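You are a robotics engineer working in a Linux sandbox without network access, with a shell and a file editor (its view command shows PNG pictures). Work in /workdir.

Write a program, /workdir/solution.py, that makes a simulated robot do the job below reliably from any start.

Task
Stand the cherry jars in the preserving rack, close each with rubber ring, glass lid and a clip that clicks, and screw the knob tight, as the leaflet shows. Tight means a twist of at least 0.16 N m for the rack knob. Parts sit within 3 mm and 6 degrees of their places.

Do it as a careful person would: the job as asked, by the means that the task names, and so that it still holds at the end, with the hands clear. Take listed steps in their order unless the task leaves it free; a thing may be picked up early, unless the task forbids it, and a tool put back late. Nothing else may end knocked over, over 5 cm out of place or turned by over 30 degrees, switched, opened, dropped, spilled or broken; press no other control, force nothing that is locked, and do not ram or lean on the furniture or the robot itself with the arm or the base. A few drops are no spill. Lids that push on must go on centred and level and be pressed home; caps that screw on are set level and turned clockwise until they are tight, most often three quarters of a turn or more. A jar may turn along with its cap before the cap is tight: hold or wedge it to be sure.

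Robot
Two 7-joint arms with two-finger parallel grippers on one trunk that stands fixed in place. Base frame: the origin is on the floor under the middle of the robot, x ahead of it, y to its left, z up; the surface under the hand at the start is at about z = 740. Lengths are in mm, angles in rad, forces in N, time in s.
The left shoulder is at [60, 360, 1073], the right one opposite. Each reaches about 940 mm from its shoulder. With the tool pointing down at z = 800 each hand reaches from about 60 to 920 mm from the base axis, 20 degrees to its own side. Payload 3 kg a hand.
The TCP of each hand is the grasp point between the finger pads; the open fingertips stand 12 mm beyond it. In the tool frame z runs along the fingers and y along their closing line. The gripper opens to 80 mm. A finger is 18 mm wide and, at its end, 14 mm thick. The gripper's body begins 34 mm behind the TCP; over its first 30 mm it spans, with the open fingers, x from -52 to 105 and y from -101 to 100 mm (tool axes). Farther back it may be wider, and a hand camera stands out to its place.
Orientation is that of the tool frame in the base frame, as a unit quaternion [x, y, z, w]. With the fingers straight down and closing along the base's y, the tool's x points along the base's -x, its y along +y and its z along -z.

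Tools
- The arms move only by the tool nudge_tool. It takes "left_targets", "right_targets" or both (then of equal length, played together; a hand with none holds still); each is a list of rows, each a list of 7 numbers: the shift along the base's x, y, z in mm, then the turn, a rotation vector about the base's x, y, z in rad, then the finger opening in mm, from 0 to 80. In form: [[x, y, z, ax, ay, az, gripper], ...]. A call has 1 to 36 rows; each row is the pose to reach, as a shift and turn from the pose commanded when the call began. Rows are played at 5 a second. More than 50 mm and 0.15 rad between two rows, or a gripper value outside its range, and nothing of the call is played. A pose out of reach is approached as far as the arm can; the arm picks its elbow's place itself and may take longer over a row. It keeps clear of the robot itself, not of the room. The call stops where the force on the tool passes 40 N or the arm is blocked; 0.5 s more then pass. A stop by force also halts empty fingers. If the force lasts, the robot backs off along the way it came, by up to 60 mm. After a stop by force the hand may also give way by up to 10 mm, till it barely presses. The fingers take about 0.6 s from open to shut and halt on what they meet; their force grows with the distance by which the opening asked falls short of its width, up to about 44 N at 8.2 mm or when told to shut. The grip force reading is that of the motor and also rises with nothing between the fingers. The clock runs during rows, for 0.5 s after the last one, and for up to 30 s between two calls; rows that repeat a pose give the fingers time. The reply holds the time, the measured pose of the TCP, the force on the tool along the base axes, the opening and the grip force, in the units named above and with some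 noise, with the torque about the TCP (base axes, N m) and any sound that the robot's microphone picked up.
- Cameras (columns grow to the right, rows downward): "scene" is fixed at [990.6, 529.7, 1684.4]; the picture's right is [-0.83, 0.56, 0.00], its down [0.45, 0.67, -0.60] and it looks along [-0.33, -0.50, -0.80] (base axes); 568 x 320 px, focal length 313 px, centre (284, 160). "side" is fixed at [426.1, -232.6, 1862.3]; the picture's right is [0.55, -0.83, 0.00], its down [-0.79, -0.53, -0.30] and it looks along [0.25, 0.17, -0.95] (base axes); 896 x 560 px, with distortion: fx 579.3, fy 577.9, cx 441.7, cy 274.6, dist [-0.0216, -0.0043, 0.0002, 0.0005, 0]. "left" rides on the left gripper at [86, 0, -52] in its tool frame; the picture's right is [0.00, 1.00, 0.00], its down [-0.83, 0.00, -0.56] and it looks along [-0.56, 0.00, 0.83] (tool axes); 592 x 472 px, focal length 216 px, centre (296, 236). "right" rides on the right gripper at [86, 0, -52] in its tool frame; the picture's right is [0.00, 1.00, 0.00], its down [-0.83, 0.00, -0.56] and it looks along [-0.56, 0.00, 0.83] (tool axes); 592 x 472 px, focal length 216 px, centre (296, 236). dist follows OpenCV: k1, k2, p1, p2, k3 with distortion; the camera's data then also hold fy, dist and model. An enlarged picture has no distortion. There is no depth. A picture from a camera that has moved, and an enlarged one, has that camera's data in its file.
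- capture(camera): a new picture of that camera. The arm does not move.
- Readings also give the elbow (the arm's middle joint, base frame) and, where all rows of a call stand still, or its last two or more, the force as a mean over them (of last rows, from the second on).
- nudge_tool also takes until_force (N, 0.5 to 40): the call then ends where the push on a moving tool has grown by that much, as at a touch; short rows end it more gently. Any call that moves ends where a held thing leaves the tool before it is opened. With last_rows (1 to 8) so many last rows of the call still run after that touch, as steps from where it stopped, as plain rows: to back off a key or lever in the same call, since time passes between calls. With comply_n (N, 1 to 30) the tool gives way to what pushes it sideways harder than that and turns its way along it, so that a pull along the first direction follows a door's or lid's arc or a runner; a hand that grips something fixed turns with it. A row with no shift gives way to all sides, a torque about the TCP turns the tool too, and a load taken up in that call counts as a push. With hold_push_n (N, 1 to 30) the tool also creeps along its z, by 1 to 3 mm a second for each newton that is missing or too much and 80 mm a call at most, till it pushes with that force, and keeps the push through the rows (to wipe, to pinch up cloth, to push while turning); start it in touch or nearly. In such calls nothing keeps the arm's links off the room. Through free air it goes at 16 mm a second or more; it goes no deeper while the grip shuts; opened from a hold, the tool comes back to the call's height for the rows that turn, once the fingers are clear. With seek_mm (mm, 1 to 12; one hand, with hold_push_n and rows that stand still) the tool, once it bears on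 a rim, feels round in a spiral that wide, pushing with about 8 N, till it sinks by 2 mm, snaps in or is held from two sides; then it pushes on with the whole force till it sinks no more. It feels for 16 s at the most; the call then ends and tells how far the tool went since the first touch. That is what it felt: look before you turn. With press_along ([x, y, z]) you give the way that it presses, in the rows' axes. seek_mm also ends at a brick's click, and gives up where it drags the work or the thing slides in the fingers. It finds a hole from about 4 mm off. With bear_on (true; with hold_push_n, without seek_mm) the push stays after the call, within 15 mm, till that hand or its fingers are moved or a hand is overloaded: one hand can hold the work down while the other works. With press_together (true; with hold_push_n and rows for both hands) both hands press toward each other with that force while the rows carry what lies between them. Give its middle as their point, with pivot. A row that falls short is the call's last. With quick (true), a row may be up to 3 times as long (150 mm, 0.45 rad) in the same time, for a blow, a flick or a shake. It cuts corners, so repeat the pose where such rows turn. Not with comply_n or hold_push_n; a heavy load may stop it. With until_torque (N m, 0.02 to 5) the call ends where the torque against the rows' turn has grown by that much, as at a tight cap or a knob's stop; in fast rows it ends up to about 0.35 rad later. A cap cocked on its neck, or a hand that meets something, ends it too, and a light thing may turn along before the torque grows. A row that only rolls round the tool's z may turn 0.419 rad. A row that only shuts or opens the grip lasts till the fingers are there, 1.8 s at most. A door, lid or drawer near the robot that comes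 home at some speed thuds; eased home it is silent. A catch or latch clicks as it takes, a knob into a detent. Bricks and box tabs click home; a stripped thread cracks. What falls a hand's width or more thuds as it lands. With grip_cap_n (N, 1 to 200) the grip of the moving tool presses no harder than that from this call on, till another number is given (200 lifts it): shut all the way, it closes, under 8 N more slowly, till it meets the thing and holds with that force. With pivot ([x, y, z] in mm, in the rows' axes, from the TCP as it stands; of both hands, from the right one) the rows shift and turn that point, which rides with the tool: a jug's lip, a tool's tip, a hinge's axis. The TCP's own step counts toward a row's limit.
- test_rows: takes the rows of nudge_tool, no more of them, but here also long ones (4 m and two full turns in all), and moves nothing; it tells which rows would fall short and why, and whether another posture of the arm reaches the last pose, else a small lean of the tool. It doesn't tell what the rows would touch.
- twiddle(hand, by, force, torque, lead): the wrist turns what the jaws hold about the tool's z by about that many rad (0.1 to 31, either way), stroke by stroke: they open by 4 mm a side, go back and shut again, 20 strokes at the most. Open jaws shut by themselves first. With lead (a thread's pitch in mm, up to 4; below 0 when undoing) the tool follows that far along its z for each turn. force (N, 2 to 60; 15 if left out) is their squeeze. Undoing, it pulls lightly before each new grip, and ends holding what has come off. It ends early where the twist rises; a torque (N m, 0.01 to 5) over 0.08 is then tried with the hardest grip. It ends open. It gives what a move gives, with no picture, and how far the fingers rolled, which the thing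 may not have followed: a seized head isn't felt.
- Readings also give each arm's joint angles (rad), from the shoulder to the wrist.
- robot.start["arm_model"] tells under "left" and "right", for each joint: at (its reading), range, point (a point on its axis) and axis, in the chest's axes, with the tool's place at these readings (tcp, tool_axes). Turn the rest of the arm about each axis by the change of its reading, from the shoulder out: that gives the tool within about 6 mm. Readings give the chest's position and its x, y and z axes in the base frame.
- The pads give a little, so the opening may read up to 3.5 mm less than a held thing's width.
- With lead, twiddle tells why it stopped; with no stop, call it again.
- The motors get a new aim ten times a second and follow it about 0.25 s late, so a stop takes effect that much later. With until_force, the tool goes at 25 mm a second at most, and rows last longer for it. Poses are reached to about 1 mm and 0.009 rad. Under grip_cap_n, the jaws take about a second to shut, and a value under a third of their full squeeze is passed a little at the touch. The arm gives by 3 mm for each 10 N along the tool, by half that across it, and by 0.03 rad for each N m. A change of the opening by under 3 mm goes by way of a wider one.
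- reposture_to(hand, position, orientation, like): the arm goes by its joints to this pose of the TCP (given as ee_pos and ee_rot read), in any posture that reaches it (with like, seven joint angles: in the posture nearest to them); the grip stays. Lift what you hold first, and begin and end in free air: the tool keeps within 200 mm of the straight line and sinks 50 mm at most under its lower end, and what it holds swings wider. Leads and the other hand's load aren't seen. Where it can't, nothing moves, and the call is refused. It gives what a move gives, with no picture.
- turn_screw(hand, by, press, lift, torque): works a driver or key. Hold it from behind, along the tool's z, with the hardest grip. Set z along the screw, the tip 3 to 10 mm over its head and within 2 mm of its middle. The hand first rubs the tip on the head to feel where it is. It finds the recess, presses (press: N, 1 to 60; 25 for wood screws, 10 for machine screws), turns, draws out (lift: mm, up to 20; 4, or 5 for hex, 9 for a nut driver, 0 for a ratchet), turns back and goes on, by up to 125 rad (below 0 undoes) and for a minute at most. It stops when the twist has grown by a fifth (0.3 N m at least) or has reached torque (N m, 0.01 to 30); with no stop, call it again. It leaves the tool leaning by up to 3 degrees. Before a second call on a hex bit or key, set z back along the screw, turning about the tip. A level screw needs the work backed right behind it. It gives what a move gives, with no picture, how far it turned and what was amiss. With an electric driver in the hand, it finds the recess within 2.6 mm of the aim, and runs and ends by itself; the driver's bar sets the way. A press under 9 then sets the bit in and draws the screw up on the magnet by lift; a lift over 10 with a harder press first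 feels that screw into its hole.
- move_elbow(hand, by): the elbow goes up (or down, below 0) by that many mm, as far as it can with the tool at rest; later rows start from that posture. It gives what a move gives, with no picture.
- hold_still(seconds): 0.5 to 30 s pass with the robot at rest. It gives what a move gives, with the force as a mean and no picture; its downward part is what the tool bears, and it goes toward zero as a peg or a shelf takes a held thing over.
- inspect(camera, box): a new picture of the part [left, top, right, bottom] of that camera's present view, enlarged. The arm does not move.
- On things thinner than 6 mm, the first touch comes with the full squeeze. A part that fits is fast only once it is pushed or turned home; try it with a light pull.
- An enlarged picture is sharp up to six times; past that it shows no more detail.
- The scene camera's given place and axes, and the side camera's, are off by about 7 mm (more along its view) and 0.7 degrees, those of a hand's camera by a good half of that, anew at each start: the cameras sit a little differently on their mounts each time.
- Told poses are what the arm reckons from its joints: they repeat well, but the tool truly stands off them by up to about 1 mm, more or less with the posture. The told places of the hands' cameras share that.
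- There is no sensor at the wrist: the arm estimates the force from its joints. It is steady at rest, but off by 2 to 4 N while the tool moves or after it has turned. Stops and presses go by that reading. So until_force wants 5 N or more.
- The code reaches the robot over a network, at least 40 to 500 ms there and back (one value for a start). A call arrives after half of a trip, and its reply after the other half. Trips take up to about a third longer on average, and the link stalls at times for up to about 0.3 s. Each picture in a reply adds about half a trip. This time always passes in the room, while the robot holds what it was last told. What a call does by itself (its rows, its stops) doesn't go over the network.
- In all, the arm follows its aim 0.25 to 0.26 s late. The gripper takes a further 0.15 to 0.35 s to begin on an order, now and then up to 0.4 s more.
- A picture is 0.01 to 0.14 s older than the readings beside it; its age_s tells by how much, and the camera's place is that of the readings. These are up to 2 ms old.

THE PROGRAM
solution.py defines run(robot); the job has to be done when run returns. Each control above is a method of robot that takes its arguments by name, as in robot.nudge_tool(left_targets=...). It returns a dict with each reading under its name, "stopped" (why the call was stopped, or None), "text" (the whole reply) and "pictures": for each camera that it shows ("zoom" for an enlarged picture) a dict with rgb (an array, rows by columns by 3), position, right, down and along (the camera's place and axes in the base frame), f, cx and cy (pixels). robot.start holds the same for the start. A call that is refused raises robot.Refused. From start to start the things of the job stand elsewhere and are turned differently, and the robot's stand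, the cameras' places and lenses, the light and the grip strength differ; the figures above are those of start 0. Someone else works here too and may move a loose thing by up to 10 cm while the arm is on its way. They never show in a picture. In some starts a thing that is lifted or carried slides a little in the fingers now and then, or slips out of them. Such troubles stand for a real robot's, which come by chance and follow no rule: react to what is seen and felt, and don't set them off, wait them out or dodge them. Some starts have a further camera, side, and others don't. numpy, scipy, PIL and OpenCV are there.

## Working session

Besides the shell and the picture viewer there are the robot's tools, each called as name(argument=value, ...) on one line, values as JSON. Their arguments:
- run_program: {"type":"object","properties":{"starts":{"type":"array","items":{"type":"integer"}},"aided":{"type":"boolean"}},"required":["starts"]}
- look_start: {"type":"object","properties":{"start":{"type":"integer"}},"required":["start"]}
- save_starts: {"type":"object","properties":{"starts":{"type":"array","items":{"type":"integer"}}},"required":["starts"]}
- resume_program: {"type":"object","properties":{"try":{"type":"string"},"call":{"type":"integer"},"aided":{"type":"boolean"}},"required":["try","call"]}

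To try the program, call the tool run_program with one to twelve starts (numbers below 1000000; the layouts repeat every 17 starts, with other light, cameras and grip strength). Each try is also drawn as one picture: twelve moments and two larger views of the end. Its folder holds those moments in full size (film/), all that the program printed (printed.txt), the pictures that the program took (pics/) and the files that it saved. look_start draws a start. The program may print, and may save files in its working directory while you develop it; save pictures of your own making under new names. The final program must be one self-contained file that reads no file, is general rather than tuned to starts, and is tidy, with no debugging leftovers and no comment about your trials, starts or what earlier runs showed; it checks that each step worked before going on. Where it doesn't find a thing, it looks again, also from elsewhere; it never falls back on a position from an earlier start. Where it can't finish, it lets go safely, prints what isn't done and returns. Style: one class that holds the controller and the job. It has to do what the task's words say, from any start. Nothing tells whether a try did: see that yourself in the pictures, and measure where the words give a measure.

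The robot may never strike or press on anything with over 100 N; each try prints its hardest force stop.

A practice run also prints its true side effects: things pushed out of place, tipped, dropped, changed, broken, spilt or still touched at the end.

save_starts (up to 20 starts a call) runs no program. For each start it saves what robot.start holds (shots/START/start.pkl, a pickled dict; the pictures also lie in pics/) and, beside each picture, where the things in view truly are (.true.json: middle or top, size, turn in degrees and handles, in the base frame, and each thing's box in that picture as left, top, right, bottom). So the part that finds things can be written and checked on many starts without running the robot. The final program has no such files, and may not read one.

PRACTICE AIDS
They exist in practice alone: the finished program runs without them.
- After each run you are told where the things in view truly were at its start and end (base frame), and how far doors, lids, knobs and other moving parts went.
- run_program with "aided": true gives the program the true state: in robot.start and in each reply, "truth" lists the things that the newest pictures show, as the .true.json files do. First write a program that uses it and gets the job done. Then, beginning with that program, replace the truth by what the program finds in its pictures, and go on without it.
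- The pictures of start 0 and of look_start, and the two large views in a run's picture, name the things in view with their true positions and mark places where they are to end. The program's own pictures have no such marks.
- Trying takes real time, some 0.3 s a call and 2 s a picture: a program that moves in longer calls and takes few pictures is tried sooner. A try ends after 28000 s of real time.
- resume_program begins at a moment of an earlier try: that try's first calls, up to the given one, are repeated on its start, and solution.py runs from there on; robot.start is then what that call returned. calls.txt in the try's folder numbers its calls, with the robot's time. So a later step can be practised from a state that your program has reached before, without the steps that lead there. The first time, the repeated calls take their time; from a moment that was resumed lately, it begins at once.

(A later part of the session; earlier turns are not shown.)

```bash
cd /workdir/dev; sed -n 1,330p job.py
```

```text
# ---------------------------------------------------------------------------------------- the job

def least_effort(ways):
    return min((effort for effort, _ in ways), default=math.inf)


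class Canner:
    """Moves the two hands, finds the parts with the hand cameras and does the leaflet's steps.

    A step that goes wrong raises RuntimeError; the hand then frees itself, the table is looked over again
    and the step is repeated.
    """

    def __init__(self, robot):
        self.robot, self.reading = robot, robot.start
        self.aim = {hand: self.tool(hand) for hand in SIDES}
        self.opening = {hand: 80.0 for hand in SIDES}
        self.told_mount = {hand: inv(self.tool(hand)) @ camera_pose(robot.start['pictures'][hand]) for hand in SIDES}
        self.mount = dict(self.told_mount)
        self.wood = {hand: np.array([0.2, -0.3], np.float32) for hand in SIDES}
        self.hand = 'left'            # the hand at work; the other one is parked
        self.load = None              # what that hand holds: its kind and its pose in the tool's frame
        self.table = self.leaflet = self.rack = None
        self.board = []               # places along the rails of the rings' board
        self.loose = {kind: [] for kind in STEPS}
        self.layers = [0, 0, 0, 0]    # how many of the steps are done at each seat
        self.tight = False
        self.goal = None              # the tool pose that the present step is after
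        self.failed = []              # such poses of steps that went wrong

    # ------------------------------------------------------------------ moving

    def tool(self, hand=None):
        hand = hand or self.hand
        return pose(self.reading[hand + '_ee_pos'], Rotation.from_quat(self.reading[hand + '_ee_rot']).as_rotvec())

    def width(self):
        return self.reading[self.hand + '_grip_width']

    def nudge(self, rows, **options):
        """Plays rows with the working hand. Tells whether they ran to their end."""
        self.reading = self.robot.nudge_tool(**{self.hand + '_targets': [[float(v) for v in row] for row in rows]}, **options)
        if self.reading['stopped']:
            self.aim[self.hand] = self.tool()
        return not self.reading['stopped']

    def move(self, target, step=45.0, guard=None):
        """Goes straight to a pose, or as far as a touch of guard newtons. Tells whether it got there."""
        hand, start = self.hand, self.aim[self.hand]
        turn = swing(hand, start, target)
        turn = abs(turn) + angle_between(upright(0, 0, 0, turn) @ start, target)
        count = math.ceil(max(norm(target[:3, 3] - start[:3, 3]) / step, turn / 0.13, 1))
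        if count > 20:
            return self.move(between(hand, start, target, 0.5), step, guard) and self.move(target, step, guard)
        way = [between(hand, start, target, (i + 1) / count) for i in range(count)] + [target]
        if not self.nudge([[*(at[:3, 3] - start[:3, 3]), *turn_of(at @ inv(start)), self.opening[hand]] for at in way],
                          **({'until_force': guard} if guard else {})):
            return False
        # Small misses are mostly play in the joints, so only half of one is carried into the next move.
        reached = self.tool()
        exact = norm(reached[:3, 3] - target[:3, 3]) < 4 and angle_between(target, reached) < 0.03
        self.aim[hand] = between(hand, target, reached, 0.5) if exact else reached
        return True

    def go(self, target, step=45.0, guard=None):
        if not self.move(target, step, guard):
            raise RuntimeError('the hand was stopped: ' + self.reading['stopped'])

    def grip(self, opening, force=None):
        self.opening[self.hand] = opening
        return self.nudge([[0, 0, 0, 0, 0, 0, opening]] * 2, **({'grip_cap_n': force} if force else {}))

    def bulk(self):
        """Points on the hand and its load, in the tool's frame."""
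        held = [moved(self.load.place, hull_of(self.load.kind))] if self.load else []
        return np.vstack([HAND_BODY, finger_points(80), *held])

    def above(self, tool):
        """The pose over this one at which the hand and its load pass over the parts."""
        return raised(tool, max(0.0, CLEAR - moved(tool, self.bulk())[:, 2].min()))

    def rise(self):
        if self.above(self.tool())[2, 3] > self.tool()[2, 3] + 3:
            self.go(self.above(self.aim[self.hand]), 30)

    def travel(self, target):
        """Goes up and across to above a pose, round the front of the leaflet if that is in the way."""
        self.rise()
        start, end, bulk = self.aim[self.hand], self.above(target), self.bulk()
        for back in (0, 60, 120, 180, 240):
            turns = [pose((-np.clip(at[0, 3] - 450, 0, back), 0, 0)) @ at for at in (start, end)]
            way = [between(self.hand, *turns, share) for share in np.linspace(0, 1, 25)]
            if self.leaflet is None or min(self.leaflet_gap(moved(at, bulk)) for at in way) > 20:
                break
        for at in (turns if back else []) + [end]:
            self.go(at, 35 if self.load else 45)

    def park(self):
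        self.travel(hand_pose(450, 560 * SIDES[self.hand], 1150))

    def use(self, hand):
        if hand != self.hand:
            self.park()
            self.hand = hand

    # ------------------------------------------------------------------ looking

    def look(self, points=None):
        """A picture from the working hand's camera, enlarged around some points if they are given."""
        if points is None:
            picture = self.robot.capture(camera=self.hand)['pictures'][self.hand]
        else:
            whole = self.robot.start['pictures'][self.hand]
            size = np.array(whole['rgb'].shape[1::-1])
            lens = Record(camera=self.tool() @ self.mount[self.hand], f=whole['f'], centre=np.array([whole['cx'], whole['cy']]))
            pixels = np.clip(project(lens, points), 0, size)
            half = size / 2 * np.clip(((np.ptp(pixels, axis=0) + 8) / size).max(), 0.17, 0.98)
            middle = np.clip((pixels.min(0) + pixels.max(0)) / 2, half, size - half)
            picture = self.robot.inspect(camera=self.hand, box=[int(v) for v in (*(middle - half), *(middle + half))])['pictures']['zoom']
        tool = camera_pose(picture) @ inv(self.told_mount[self.hand])
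        view = Record(rgb=picture['rgb'], f=picture['f'], centre=np.array([picture['cx'], picture['cy']]) - 0.5, tool=tool,
                      camera=tool @ self.mount[self.hand], opening=self.width(), clear=np.zeros(picture['rgb'].shape[:2], np.float32))
        view.clear[4:-4, 4:-4] = 1
        develop(view, self.wood[self.hand])
        return view

    def look_at(self, kind, place, margin):
        view = self.look(np.vstack([moved(place, hull_of(kind)) + shift for shift in circle(margin, 0, 4)]))
        hide_gripper(view)
        return view

    def calibrate(self):
        """Finds where the camera truly sits on the hand from how it shows the fingers."""
        views = []
        for opening in (14, 70):
            self.grip(opening)
            views.append(self.look(moved(self.tool(), box((-15, 15), (-opening / 2 - 28, opening / 2 + 28), (-12, 22)))))
            views[-1].camera, views[-1].opening = self.mount[self.hand], opening
        _, fingers = fit(views, finger_outline, np.eye(4), (15, 15, 15, 0, 0, 0))
        match, fingers = fit(views, finger_outline, fingers, (1, 1, 1, 0.008, 0.008, 0.008), tries=1)
        if match < 0.45:
            raise RuntimeError(f'the {self.hand} camera does not show the fingers')
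        self.mount[self.hand] = inv(fingers) @ self.mount[self.hand]

    def overview(self, hand, shift):
        """Pictures of the table from high above, developed with the table's colour as they show it."""
        self.use(hand)
        views, spots, shades = [], patch((480, 900), (-450, 450), TABLE, 8), []
        for x, y in STATIONS:
            self.travel(hand_pose(x + shift[0], y * SIDES[hand] + shift[1], 1150, 0, 0.2))
            if self.mount[hand] is self.told_mount[hand]:
                self.calibrate()
            views.append(self.look())
            hide_gripper(views[-1])
            pixels = project(views[-1], spots)[None]
            shades.append(chroma(sample(views[-1].rgb, pixels))[sample(views[-1].clear, pixels) > 0.99])
        self.wood[hand] = np.median(np.vstack(shades), 0)
        for view in views:
            develop(view, self.wood[hand])
        return views

    def survey(self, attempt):
        """Finds the table, the leaflet, the rack and the loose parts. Each attempt looks from other places."""
        shift = (0, 0) if attempt == 0 else 45 * np.array([math.cos(2.4 * attempt), math.sin(2.4 * attempt)])
        hands = sorted(SIDES, key=lambda hand: hand != self.hand)
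        views = [view for hand in hands for view in self.overview(hand, shift)]

        def best(kind, low, high):
            found = search(views, kind, low, high, 1)
            if not found:
                raise RuntimeError(f'the {kind} is not in sight')
            return found[0][1]

        self.leaflet = best('leaflet', (600, -450), (1150, 450))
        for view in views:
            hide(view, LEAFLET, self.leaflet)
        self.table = best('table', (550, -250), (950, 250))
        low, high = self.table[:2, 3] - TABLE_HALF + 15, self.table[:2, 3] + TABLE_HALF - 15
        self.find_rack(views, best('rack', low, high))
        for view in views:
            hide(view, np.vstack([circle(102, 0), circle(102 if any(self.layers) else 50, 110 if any(self.layers) else 17)]), self.rack)
            hide(view, np.vstack([circle(9, 0), circle(9, 150)]), self.rack)
        self.find_parts(views, low, high)

    def find_rack(self, views, near):
        views = nearest(views, near, 2)
        yaw = 0.0 if self.rack is None else yaw_of(self.rack)
        self.rack = max((fit(views, rack_outline, upright(*near[:3, 3], yaw + turn), (8, 8, 0, 0, 0, 0.14), tries=1)
                         for turn in np.radians(range(-37, 45, 15))), key=lambda item: item[0])[1]

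    def find_parts(self, views, low, high):
        """Notes the likeliest places in an area for as many parts of each kind as are still to be fitted."""
        taken = [(self.rack, 100)]
        free = lambda place: all(apart(place, other) > room for other, room in taken)
        for kind in ('lid', 'ring', 'jar', 'clip', 'knob'):
            wanted, found, self.loose[kind] = len(self.open_seats(kind)), [], []
            for foot in (RAILS, 0) if kind == 'ring' else (0,):
                for score, place in [item for item in search(views, kind, low, high, 20, foot) if free(item[1])][:wanted + 4]:
                    near = nearest(views, place, 3)
                    match, place = fit(near, OUTLINES[kind], place, (8, 8, 0, 0, 0, 0.2 * (kind == 'clip')), tries=1)
                    found.append((match + 0.35 * score, toward_tab(near[0], place) if kind == 'ring' else place))
            for score, place in sorted(found, key=lambda item: -item[0]):
                if len(self.loose[kind]) < wanted and free(place):
                    self.loose[kind].append(place)
                    taken.append((place, PARTS[kind].radius + 12))
        on_rails = [place for place in self.loose['ring'] if place[2, 3] > TABLE]
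        if len(on_rails) >= 2 and not self.board:
            along = np.linalg.svd([place[:2, 3] - on_rails[0][:2, 3] for place in on_rails])[2][0]
            self.board = [upright(*place[:3, 3], math.atan2(-along[0], along[1])) for place in on_rails]

    def find_part(self, kind, place):
        """Measures a loose part from close by and puts its place right."""
        view = self.look_at(kind, place, 16)
        match, found = fit([view], OUTLINES[kind], place, (12, 12, 0.5, 0, 0, {'clip': 0.25, 'knob': 0.4, 'rack': 0.05}.get(kind, 0)))
        if match < PARTS[kind].match or colour_share(view, kind, found) < 0.25:
            raise RuntimeError(f'the {kind} is not where it was seen')
        found[2, 3] = place[2, 3]
        place[:] = toward_tab(view, found) if kind == 'ring' else found

    def measure_load(self):
        """Finds how the part sits in the fingers now, as it may have slid. Tells whether the picture showed that."""
        self.check_load()
        kind = self.load.kind
        view = self.look_at(kind, self.tool() @ self.load.place, 10)
        place = view.tool @ self.load.place
        pivot = inv(place) @ upright(*moved(view.tool, (0, 0, 6)), yaw_of(view.tool))
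        spread = (5, 0.5, 9, 0.005, 0.15, 0.02) if kind in ('ring', 'lid') else (1, 0.5, 9, 0.005, 0.01, 0.02)
        match, found = fit([view], OUTLINES[kind], place, spread, pivot)
        if match >= PARTS[kind].match:
            self.load.place = inv(view.tool) @ found
        return match >= PARTS[kind].match

    def find_seat(self, kind, seat):
        """Measures the seat under the load, by the rack or by what is already there. Tells whether it is in sight."""
        below = STEPS[STEPS.index(kind) - 1] if kind in ('ring', 'lid', 'clip') else 'rack'
        place = self.rack if below == 'rack' else self.seat_pose(below, seat)
        if below == 'rack':
            view = self.look(moved(self.seat_pose(kind, seat), circle(85 if kind == 'jar' else 38, 0)))
            hide_gripper(view)
        else:
            view = self.look_at(below, place, 14)
        hide(view, hull_of(kind) * [1.05, 1.05, 1], view.tool @ self.load.place)
        match, found = fit([view], OUTLINES['stud' if kind == 'knob' else below], place, (9, 9, 0.5, 0, 0, 0.05 * (kind == 'jar')))
        if match >= PARTS[below].match:
            self.rack = found @ inv(place) @ self.rack
            self.rack[2, 3] = TABLE
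        return match >= PARTS[below].match

    def find_fitted(self, kind, seat):
        """Lifts the hand off a part that it has let go on a seat. Returns the part's pose, and whether that is its place."""
        part, start, place = PARTS[kind], self.aim[self.hand], self.seat_pose(kind, seat)
        for height in (18, 45, 75):
            self.go(raised(start, part.height - part.tips + height), 20)
            match, found = fit([self.look_at(kind, place, 12)], OUTLINES[kind], place, (6, 6, 3, 0, 0, 0.4 * (kind == 'knob')))
            if match >= part.match and norm(found[:3, 3] - place[:3, 3]) < 3:
                return found, True
        if match < part.match:
            raise RuntimeError(f'the {kind} is not on its seat')
        return found, False

    # ------------------------------------------------------------------ planning

    def open_seats(self, kind):
        if kind == 'knob':
            return [] if self.tight else [0]
        return [seat for seat, layers in enumerate(self.layers) if layers <= STEPS.index(kind)]

    def seat_pose(self, kind, seat, rack=None):
        rack = self.rack if rack is None else rack
        return raised(rack if kind == 'knob' else rack @ pose(SEATS[seat]), PARTS[kind].seated)

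    def pillars(self, without=None, layers=None, rack=None):
        """Upright cylinders (x, y, radius, top) around all things but one, with the rack as it is or as it might be."""
        rack, things = self.rack if rack is None else rack, [(place, 48, 0) for place in self.board]
        if rack is not without:
            things += [(rack, 100, 17), (rack, 8, 147)]
            things += [(rack @ pose(seat), 30, STACK[count]) for seat, count in zip(SEATS, layers or self.layers)]
        for kind, places in self.loose.items():
            spots, radius = ([-23, 0, 23], 12) if kind == 'clip' else ([0], PARTS[kind].radius)
            things += [(place @ pose((x, 0, 0)), radius, PARTS[kind].height) for place in places for x in spots if place is not without]
        return np.array([(*place[:2, 3], radius, place[2, 3] + height) for place, radius, height in things]).reshape(-1, 4)

    def leaflet_gap(self, points):
        x, y, z = moved(inv(self.leaflet), points).T
        return np.max([LEAFLET_SLOPE * z - x, np.abs(y) - LEAFLET[:, 1].max(), z - LEAFLET[:, 2].max()], 0).min()

    def gap(self, points, pillars):
        beside = norm(points[:, None, :2] - pillars[:, :2], axis=2) - pillars[:, 2]
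        return min(np.hypot(beside.clip(0), (points[:, 2:] - pillars[:, 3]).clip(0)).min(initial=999), self.leaflet_gap(points))

    def effort(self, hand, tool, opening, pillars):
        """How awkward a pose is for a hand, or infinity if it is out of reach or too near something."""
        back = shoulder(hand) - moved(tool, (0, 0, -207))
        across = np.cross(back, tool[:3, 2]) / norm(np.cross(back, tool[:3, 2]))
        arm = back - 88 * np.cross(tool[:3, 2], across)
        stretch, turn = norm(arm), twist(hand, tool)
        if stretch > 708 or norm(back[:2]) < 280 or not -3.35 < turn * SIDES[hand] < 1.8:
            return math.inf
        body, forearm = moved(tool, HAND_BODY), shoulder(hand) - arm + FOREARM[:, :2] @ [arm / stretch, across]
        gap = min(self.gap(np.vstack([body, moved(tool, finger_points(opening))]), pillars),
                  self.gap(forearm, pillars) - 52, body[:, 2].min() - TABLE - 8)
        if gap < 3:
            return math.inf
        failures = sum(apart(tool, other) < 25 and angle_between(tool, other) < 0.3 for other in self.failed)
        return 10 * turn ** 2 + 100 * tilt_of(tool) + 0.15 * max(0, 22 - gap) ** 2 + 0.4 * max(0, stretch - 670) + 40 * failures

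    def ranked(self, hand, tools, opening, pillars):
        ways = [(self.effort(hand, tool, opening, pillars), tool) for tool in tools]
        return sorted((way for way in ways if way[0] < math.inf), key=lambda way: way[0])

    def hold_pose(self, kind, place, yaw, pitch=0.0):
        """The tool's pose when it grips an upright part, with the middle of the fingertips' pads on the part's axis."""
        height = PARTS[kind].tips + 6 * math.cos(pitch) + 7 * abs(math.sin(pitch))
        return hand_pose(*place[:2, 3], place[2, 3] + height, yaw, pitch) @ pose((0, 0, -6))

    def grasps(self, hand, kind, place, any_way=False, layers=None):
        """The ways (effort, tool pose) to grip a part: those from which it can be fitted, or any way at all."""
        yaw, pillars = yaw_of(place), self.pillars(place, layers)
        if kind == 'clip':
            yaws = yaw + np.radians([90, 270] + [0, 180] * any_way)
        elif kind == 'knob':
            yaws = yaw + np.radians(range(0, 360, 15 if any_way else 45))
        elif kind == 'ring':
            # One finger comes down beside the tab, and both outside the rails.
            tab = wrapped(yaw - yaw_of(self.board[0]), np.pi) if place[2, 3] > TABLE and self.board else None
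            turns = [-0.65, 0.65] if tab is None else [side * 0.49 - tab / 2 for side in (-1, 1) if side * tab < 0.08]
            yaws = [yaw + turn + side * np.pi / 2 for turn in turns for side in (-1, 1)]
            pillars = pillars if tab is None else pillars[pillars[:, 3] > TABLE + RAILS + 4]
        else:
            yaws = np.radians(range(0, 360, 10))
```

```bash
cd /workdir/dev; sed -n 330,600p job.py; cat hooks.py; cat rec.py; cat s2.py; cat ft.py
```

```text
            yaws = np.radians(range(0, 360, 10))
        pitches = (0, -0.12, -0.24, -0.34, -0.44, -0.54, -0.64, 0.2, 0.35, 0.45, 0.55, 0.65) if any_way else (0,)
        tools = [self.hold_pose(kind, place, yaw, pitch) for yaw in yaws for pitch in pitches]
        return self.ranked(hand, tools, PARTS[kind].opening, pillars)

    def fittings(self, hand, kind, seat, rack=None):
        """The ways (effort, tool pose) to hold a part at its seat. Clips all lie the same way, clear of the rings' tabs."""
        place = self.seat_pose(kind, seat, rack)
        turns = {'ring': (90, 270), 'clip': (0, 180)}.get(kind, (0, 90, 180, 270))
        tools = [self.hold_pose(kind, place, yaw_of(place) + math.radians(turn)) for turn in turns]
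        layers = [count * (kind == 'knob' or other != seat) for other, count in enumerate(self.layers)]
        return self.ranked(hand, tools, PARTS[kind].width + 8, self.pillars(None, layers, rack))

    def in_reach(self, rack, spare):
        """Whether some hand can do the open work at each seat of a rack that stands there, give or take spare mm."""
        return all(any(self.fittings(hand, kind, seat, pose((shift, 0, 0)) @ rack) for hand in SIDES)
                   for kind in STEPS for seat in self.open_seats(kind) for shift in {spare, -spare})

    def plan(self, kind):
        """The best (hand, part, grasp, seat) by which one hand can take a part to its seat, or None."""
        seats = {hand: {seat: ways[0][0] for seat in self.open_seats(kind) if (ways := self.fittings(hand, kind, seat))} for hand in SIDES}
        parts = {hand: {i: ways[0] for i, place in enumerate(self.loose[kind]) if (ways := self.grasps(hand, kind, place))} for hand in SIDES}
        choices = []
        for hand, other in itertools.permutations(SIDES):
            for (seat, seat_effort), (i, (effort, grasp)) in itertools.product(seats[hand].items(), parts[hand].items()):
                # What only this hand can do comes first, and far seats before the near ones that would hide them.
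                cost = effort + 0.3 * seat_effort + 60 * (seat in seats[other]) + 30 * (i in parts[other]) + 15 * (hand != self.hand)
                choices.append((cost - 0.3 * self.seat_pose(kind, seat)[0, 3], hand, self.loose[kind][i], grasp, seat))
        return min(choices, key=lambda choice: choice[0])[1:] if choices else None

    def find_spot(self, hand, kind, held, origin, drawback=lambda place: 0):
        """The tool's pose to stand a part, held like this, on a free spot that is near, handy and of little drawback, or None."""
        spots = moved(self.table, patch(*zip(-TABLE_HALF + 110, TABLE_HALF - 110), 0, 20))
        pillars, room = self.pillars(origin), PARTS[kind].radius + (15 if kind == 'rack' else 35)
        spots = spots[(norm(spots[:, None, :2] - pillars[:, :2], axis=2) - pillars[:, 2] > room).all(1)]
        detours = 0.25 * norm(spots[:, :2] - origin[:2, 3], axis=1)
        turns = [yaw_of(origin)] if kind == 'rack' else np.radians(range(0, 360, 20))
        least, best = math.inf, None
        for detour, spot in sorted(zip(detours, spots), key=lambda item: item[0]):
            if detour + 100 * tilt_of(held) < least and self.leaflet_gap([spot]) > room:
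                for effort, tool in self.ranked(hand, [upright(*spot, turn) @ inv(held) for turn in turns], PARTS[kind].opening, pillars)[:2]:
                    if detour + effort < least and (cost := detour + effort + drawback(tool @ held)) < least:
                        least, best = cost, tool
        return best

    # ------------------------------------------------------------------ handling

    def pick(self, hand, kind, place, grasp, any_way=False):
        """Looks at a part from just above it and grips it, unless the look calls for another grasp. Tells whether it did."""
        over = PARTS[kind].height - PARTS[kind].tips + 14
        self.use(hand)
        self.goal, self.opening[hand] = grasp, PARTS[kind].opening
        self.travel(grasp)
        self.go(raised(grasp, over), guard=10)
        self.find_part(kind, place)
        tools = [tool for _, tool in self.grasps(hand, kind, place, any_way)
                 if abs(tilt_of(tool) - tilt_of(grasp)) < 0.005 and angle_between(tool, grasp) < 0.4]
        if tools:
            self.take(kind, place, min(tools, key=lambda tool: angle_between(tool, grasp)))
        return bool(tools)

    def take(self, kind, place, grasp):
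        """Lowers the open fingers round a part, shuts them and checks the grip."""
        part = PARTS[kind]
        self.go(raised(grasp, part.height - part.tips + 14))
        self.go(raised(grasp, part.height - part.tips + 4))
        if self.move(grasp, 4, guard=8):
            self.aim[self.hand] = grasp
        short = self.tool()[2, 3] - grasp[2, 3]
        if short > 4:
            raise RuntimeError(f'the fingers met something on their way round the {kind}')
        if short > 1:                 # the tips rest on what the part lies on, and must be free to slide
            self.go(raised(self.tool(), 0.8))
        if not self.grip(0, part.force) or abs(self.width() - part.width) > 3:
            raise RuntimeError(f'the fingers did not close on the {kind}')
        # The fingers have centred the part between them, and squared up a clip.
        skew = wrapped(yaw_of(place) - yaw_of(self.tool()), np.pi / 2) * (kind == 'clip')
        self.load = Record(kind=kind, place=inv(self.tool()) @ place @ upright(0, 0, 0, -skew))
        self.load.place[1, 3] = 0
        if kind != 'rack':
            self.loose[kind] = [other for other in self.loose[kind] if other is not place]

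    def check_load(self):
        if self.width() < PARTS[self.load.kind].width - 5:
            kind, self.load = self.load.kind, None
            raise RuntimeError(f'the {kind} has left the fingers')

    def holding(self, place, yaw):
        """The tool's pose, turned to yaw, that has its load level at a place."""
        turn = yaw_of(self.tool() @ self.load.place) - yaw_of(self.tool())
        return upright(*place[:3, 3], yaw + turn) @ inv(self.load.place)

    def release(self):
        """Lets go of the load and returns its pose."""
        place, self.load = self.tool() @ self.load.place, None
        self.grip(self.width() + 10)
        return place

    def set_down(self, tool):
        """Stands the load on the table and returns its pose there."""
        kind, spot, yaw, self.goal = self.load.kind, tool @ self.load.place, yaw_of(tool), tool
        if kind == 'rack':
            self.go(raised(self.tool(), 10), 4)
            self.go(raised(self.holding(spot, yaw), 10), 12, guard=15)
        else:
            self.travel(tool)
            self.go(raised(tool, 45), guard=10)
            self.measure_load()
            self.go(raised(self.holding(spot, yaw), 15), guard=10)
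        self.check_load()
        self.move(raised(self.holding(spot, yaw), -3), 2, guard=16 if kind == 'rack' else 6)
        place = self.release()
        self.rise()
        return upright(*place[:2, 3], TABLE, yaw_of(place))

    def fetch(self, kind, places, drawback):
        """Brings one of some parts to a spot of little drawback."""
        ways = [(*way, hand, place) for hand in SIDES for place in places for way in self.grasps(hand, kind, place, any_way=True)[:2]]
        for _, grasp, hand, place in sorted(ways, key=lambda way: way[0]):
            if self.find_spot(hand, kind, inv(grasp) @ place, place, drawback) is not None:
                break
        else:
            raise RuntimeError(f'no {kind} is where a hand can take it' if places else f'no loose {kind} is in sight')
        if self.pick(hand, kind, place, grasp, any_way=True):
            tool = self.find_spot(hand, kind, self.load.place, place, drawback)
            if tool is None:
                raise RuntimeError(f'there is no free spot for the {kind}')
            place[:] = self.set_down(tool)
            if kind != 'rack':
                self.loose[kind].append(place)

    def put_on(self, kind, seat):
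        """Lowers the load onto its seat, once the camera has shown where both are, and checks that it went home."""
        part, ways = PARTS[kind], self.fittings(self.hand, kind, seat)
        if not ways:
            raise RuntimeError(f'the seat for the {kind} is out of reach')
        self.goal = ways[0][1]
        at = lambda height: raised(self.holding(self.seat_pose(kind, seat), yaw_of(self.goal)), height - part.seated)
        self.travel(at(part.rim + 40))
        for over in (25, 35, 20, 45) if kind == 'knob' else (50, 38, 62, 45):
            self.check_load()
            self.go(at(part.rim + over), guard=10)
            if not (self.measure_load() and self.find_seat(kind, seat)):
                continue
            if self.move(at(part.rim + 14), guard=10) and self.move(at(part.rim + 5), guard=10):
                self.move(at(part.seated - 3), 2.5, guard=20 if kind == 'clip' else 7)
            self.check_load()
            deep = (self.tool() @ self.load.place)[2, 3] < TABLE + part.home
            if deep and (kind != 'clip' or 'snap' in self.reading['text']):
                return
            self.go(raised(self.tool(), 15))
        raise RuntimeError(f'the {kind} does not go onto its seat')

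    def screw_tight(self):
        """Turns the knob till it resists with well over the twist that counts as tight."""
        self.load = None
        for _ in range(7):
            self.reading = self.robot.twiddle(hand=self.hand, by=31, force=15, torque=0.3, lead=1.25)
            self.aim[self.hand], self.opening[self.hand] = self.tool(), max(self.width(), 48)
            if 'torque asked' in (self.reading['stopped'] or ''):
                return
        raise RuntimeError('the knob does not get tight')

    def free_hand(self):
        """Stands what the hand holds on the table, or else opens it, and lifts it clear."""
        if self.load and self.load.kind != 'rack' and self.grip(0) and self.width() > PARTS[self.load.kind].width - 5:
            self.rise()
            tool = self.find_spot(self.hand, self.load.kind, self.load.place, self.tool() @ self.load.place)
            if tool is not None:
                self.set_down(tool)
        self.load = None
        if self.opening[self.hand] == 0:
            self.grip(min(80, max(self.width() + 8, 30)))
        self.rise()

    # ------------------------------------------------------------------ the steps

    def bring_near(self, kind, places):
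        """Moves one of these parts to where a hand that reaches its seat can take it, even beside a full rack."""
        hands = [hand for hand in SIDES if any(self.fittings(hand, kind, seat) for seat in self.open_seats(kind))]
        self.fetch(kind, places, lambda place: least_effort(way for hand in hands for way in self.grasps(hand, kind, place, layers=FULL)))

    def gets_shut_in(self, kind, place):
        """Whether a part will be much harder to take once the rack is full."""
        now, then = (least_effort(way for hand in SIDES for way in self.grasps(hand, kind, place, True, layers))
                     for layers in (self.layers, FULL))
        return then > max(now + 25, 60)

    def install(self, kind, seat):
        """Puts the load on its seat and makes sure that it sits there; what lies askew is taken up and put on again."""
        for _ in range(3):
            self.put_on(kind, seat)
            if kind == 'knob':
                self.screw_tight()
            else:
                self.release()
            if kind == 'clip':        # its click has told
                return
            place, seated = self.find_fitted(kind, seat)
            if seated:
                return
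            if kind == 'knob':
                break
            self.take(kind, place, self.hold_pose(kind, place, yaw_of(self.tool())))
        raise RuntimeError(f'the {kind} does not sit in its place')

    def advance(self, kind):
        """Fits one more part of a kind, or brings the rack or a part to where that can be done."""
        if not self.in_reach(self.rack, 0 if any(self.layers) else 6):
            suits = lambda rack: all(apart(rack, place) > 180 for place in self.board) and self.in_reach(rack, 12)
            return self.fetch('rack', [self.rack], lambda rack: 0 if suits(rack) else math.inf)
        for later in () if any(self.layers) else ('jar', 'lid', 'clip', 'knob'):
            for place in self.loose[later]:
                if self.gets_shut_in(later, place):
                    return self.bring_near(later, [place])
        choice = self.plan(kind)
        if choice is None:
            return self.bring_near(kind, self.loose[kind])
        hand, place, grasp, seat = choice
        if self.pick(hand, kind, place, grasp):
            self.install(kind, seat)
            if kind == 'knob':
                self.tight = True
            else:
                self.layers[seat] += 1

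    def clear_hands(self):
        """Leaves both hands empty and parked high beside the table's middle."""
        self.free_hand()
        for self.hand in sorted(SIDES, key=lambda hand: hand != self.hand):
            self.go(raised(self.aim[self.hand], max(0.0, min(100.0, 1150 - self.tool()[2, 3]))))
            self.park()

    def run(self):
        troubles, surveyed = [], False
        for _ in range(80):
            try:
                if not surveyed:
                    self.free_hand() if self.table is not None else self.clear_hands()
                    self.survey(len(troubles))
                    surveyed = True
                self.advance(STEPS[min(self.layers)])
            except (RuntimeError, self.robot.Refused) as error:
                self.setback(troubles, error)
                surveyed = False
            if self.tight or len(troubles) > 14:
                break
        for _ in range(3):
            try:
                self.clear_hands()
                break
            except (RuntimeError, self.robot.Refused) as error:
                self.setback(troubles, error)
        if not self.tight:
            left = ', '.join(f'{len(self.open_seats(kind))} x {kind}' for kind in STEPS if self.open_seats(kind))
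            print('Not done:', left, *troubles[-1:], sep='\n')

    def setback(self, troubles, error):
        troubles.append(str(error))
        if self.goal is not None:
            self.failed.append(self.goal)
        self.goal = None


def run(robot):
    Canner(robot).run()


# ======================================================================= development hooks
import pickle, time, traceback
np.set_printoptions(suppress=True, precision=2, linewidth=250)
_LOG = open('log.txt', 'w'); _REC = []; _S = Record(n=0, pic=0, job=None, truth=None, last={})
def _p(*a): print(*a, file=_LOG, flush=True)
def _f(m): return f"{m[:3, 3].round(1)} y{math.degrees(yaw_of(m)):.1f} t{math.degrees(tilt_of(m)):.1f}"
class _Robot:
    def __init__(s, r): s.r = r; s.start = r.start; s.Refused = r.Refused
    def __getattr__(s, name):
        def call(**kw):
            r = getattr(s.r, name)(**kw); _S.n += 1
            if r.get('truth'): _S.truth = r['truth']
            if name in ('capture', 'inspect'): _S.pic = _S.n
            else:
                h = _S.job.hand
                extra = [l for l in r['text'].split('\n') if not l.startswith(('left_', 'right_', 'chest', 't:', 'truth', 'stopped', 'left joints allow', 'right joints allow')) and l]
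                _p('   ', _S.n, name[:5], r['t'], h[0], r[h + '_ee_pos'], 'F', r[h + '_contact_force'], 'w', r[h + '_grip_width'], r[h + '_gripper_force'], r['stopped'] or '', *[e[:150] for e in extra])
            return r
        return call
_fit0, _look0, _share0 = fit, Canner.look, colour_share
def _look(self, points=None):
    v = _look0(self, points); v.n = _S.pic; v.hand = self.hand; v.truth = _S.truth; _S.truth = None
    _REC.append(dict(what='look', n=v.n, hand=self.hand, f=v.f, centre=v.centre, tool=v.tool, camera=v.camera, opening=v.opening, wood=self.wood[self.hand], truth=v.truth, stack=list(_STACK),
                     load=self.load and (self.load.kind, self.load.place.copy()), layers=list(self.layers), png=cv2.imencode('.jpg', v.rgb, [1, 97, cv2.IMWRITE_JPEG_SAMPLING_FACTOR, cv2.IMWRITE_JPEG_SAMPLING_FACTOR_444])[1].tobytes()))
    return v
Canner.look = _look
def fit(views, outline, place, spread, *a, **k):
    q, P = _fit0(views, outline, place, spread, *a, **k); d = inv(place) @ P
    _REC.append(dict(what='fit', n=[v.n for v in views], outline=outline.__name__, place=place.copy(), spread=spread, args=a, q=q, found=P.copy(), stack=list(_STACK), clear=[np.packbits(v.clear > .5) for v in views] and None))
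    _p('  fit', _STACK[-1], outline.__name__, [v.n for v in views], f'q{q:.2f}', _f(P), 'd', d[:3, 3], np.degrees(turn_of(d)))
    return q, P
def colour_share(view, kind, place):
    c = _share0(view, kind, place); _p('  colour', kind, round(c, 2)); return c
_STACK = []
def _wrap(name):
    f = getattr(Canner, name)
    def g(self, *a, **k):
        _STACK.append(name); _p(name, *[_f(x) if isinstance(x, np.ndarray) and x.shape == (4, 4) else x for x in a if isinstance(x, (str, int, np.ndarray))])
        try: r = f(self, *a, **k)
        finally: _STACK.pop()
        if name == 'survey':
            _p('  table', _f(self.table), 'leaflet', _f(self.leaflet), 'rack', _f(self.rack))
            for kind, l in self.loose.items(): _p('  ', kind, *map(_f, l))
        if name == 'take' and EXTRA:
            _STACK.append('gripped'); self.look_at(self.load.kind, self.tool() @ self.load.place, 8); _STACK.pop()
        return r
    setattr(Canner, name, g)
EXTRA = False
for _n in ('calibrate', 'survey', 'pick', 'take', 'measure_load', 'set_down', 'fetch', 'find_seat', 'put_on', 'screw_tight', 'find_fitted', 'free_hand'): _wrap(_n)
_sb = Canner.setback
def _setback(self, t, e): _p('SETBACK', _S.n, e); print('setback', _S.n, str(e)[:110]); _sb(self, t, e)
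Canner.setback = _setback
def run(robot):
    t = time.time(); _S.job = Canner(_Robot(robot))
    try: _S.job.run()
    except BaseException: _p('CRASH', traceback.format_exc()); print('CRASH'); raise
    finally:
        _p('END', _S.job.layers, _S.job.tight, 'calls', _S.n, 'sim', _S.job.reading['t'], 'real', round(time.time() - t)); pickle.dump(_REC, open('rec.pkl', 'wb'))
# loads a run's record
import pickle, numpy as np, cv2
import core
from core import *
np.set_printoptions(suppress=True, precision=2, linewidth=220)
def load(run):
    R=pickle.load(open(f'/workdir/runs/{run}/rec.pkl','rb'))
    return {r['n']:r for r in R if r['what']=='look'},[r for r in R if r['what']=='fit']
def view(r,gripper=True):
    rgb=cv2.imdecode(np.frombuffer(r['png'],np.uint8),1)
    v=Record(rgb=rgb,f=r['f'],centre=r['centre'],tool=r['tool'],camera=r['camera'],opening=r['opening'],clear=np.zeros(rgb.shape[:2],np.float32),n=r['n'])
    v.clear[4:-4,4:-4]=1; develop(v,r['wood'])
    if gripper: hide_gripper(v)
    return v
def draw(v,outline,P,im=None,col=(0,255,0),scale=1):
    if im is None:
        im=cv2.resize(v.rgb[...,::-1].copy(),None,fx=scale,fy=scale,interpolation=cv2.INTER_CUBIC)
        cv2.putText(im,str(v.n),(3,16),0,0.6,(0,255,255),2)
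    e=outline(moved(inv(P),v.camera[:3,3]),v); px=project(v,e[:,:3],P)
    ok=sample(v.clear,px[None])[0]>0.99
    for p in px[ok]: cv2.circle(im,tuple(int(x) for x in np.round((p+0.5)*scale-0.5)),1,col,-1)
    return im
fm=lambda m: f"{m[:3, 3].round(1)} y{np.degrees(yaw_of(m)):.1f} t{np.degrees(tilt_of(m)):.1f}"
from rec import *; from mont import mont; import sys
ims=[]; cache={}
for a in sys.argv[2:]:
    run,n=a.split(':'); n=int(n)
    if run not in cache: cache={run:load(run.replace('/','_start'))}
    L,F=cache[run]
    v=view(L[n]); f=[f for f in F if f['n']==[n]]
    im=draw(v,getattr(core,f[0]['outline']),f[0]['found']) if f and hasattr(core,f[0]['outline']) else draw(v,lambda e,v:np.zeros((1,6)),np.eye(4))
    cv2.putText(im,run,(3,36),0,0.6,(0,255,255),2); ims.append(im)
mont(ims,'m.png',int(sys.argv[1]),min(592,1500//int(sys.argv[1])))
# robustness of the fits against wrong starting poses
from rec import *; import sys, glob, os, time, collections
rng=np.random.default_rng(0); S=collections.defaultdict(list); what=sys.argv[1]; kinds=os.environ.get('K','jar ring lid clip knob rack stud').split()
for run in sorted(os.path.basename(q) for a in sys.argv[2:] for q in glob.glob(f'/workdir/runs/{a}_start*')):
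    L,F=load(run); done=set()
    for f in F:
        st=f['stack'][-1]; n=f['n'][0]; kind=f['outline'][:-8]
        if st!=what or n in done or kind not in kinds: continue
        done.add(n); v=view(L[n]); out=getattr(core,f['outline']); t=time.time()
        if st=='measure_load':
            if 'set_down' in f['stack'] and kind=='clip' and run<'012': continue
            P=f['place']; pv=inv(P)@upright(*moved(v.tool,(0,0,6)),yaw_of(v.tool)); stiff=kind in('jar','clip')
            sp=(1,0.5,9,0.005,0.01,0.02) if stiff else (5,0.5,9,0.005,0.15,0.02)
            q0,P0=fit([v],out,P,sp,pv); d0=inv(P)@P0
            Pp=changed(P0,np.array([rng.uniform(-2,2)*(not stiff),0,rng.uniform(2,7),0,rng.uniform(-.08,.08)*(not stiff),0]),pv)
            q,P1=fit([v],out,Pp,sp,pv)
        else:
            if st=='find_seat': l=L[n]['load']; hide(v,hull_of(l[0])*[1.05,1.05,1],v.tool@l[1])
            P=f['place']; sp=list(f['spread']); sp[2]=0.5
            if st in('check_seated','find_fitted'): sp[:3]=6,6,3
            q0,P0=fit([v],out,P,sp); d0=inv(P if st in('check_seated','find_fitted') else f['found'])@P0
            q,P1=fit([v],out,P0@pose(np.r_[rng.uniform(-.7,.7,2)*sp[0],0],(0,0,rng.uniform(-.7,.7)*sp[5])),sp)
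        e=norm(P1[:3,3]-P0[:3,3]); S[kind].append((q0,q,e,*d0[:3,3],np.degrees(tilt_of(d0)),(time.time()-t)/2))
        if e>1 or norm(d0[:3,3])>2.2 or q0<0.42: print('  ',run,n,kind,'q %.2f %.2f'%(q0,q),'err %.1f'%e,'d0',d0[:3,3],'tilt %.1f'%np.degrees(tilt_of(d0)))
for k,a in S.items():
    a=np.array(a); print(what,k,len(a),'q',np.sort(a[:,0])[[0,1,len(a)//2] if len(a)>1 else [0]],'bad',(a[:,2]>1).sum(),'d0 mean',a[:,3:7].mean(0),'sd',a[:,3:7].std(0),'t %.1f'%a[:,7].mean())
```

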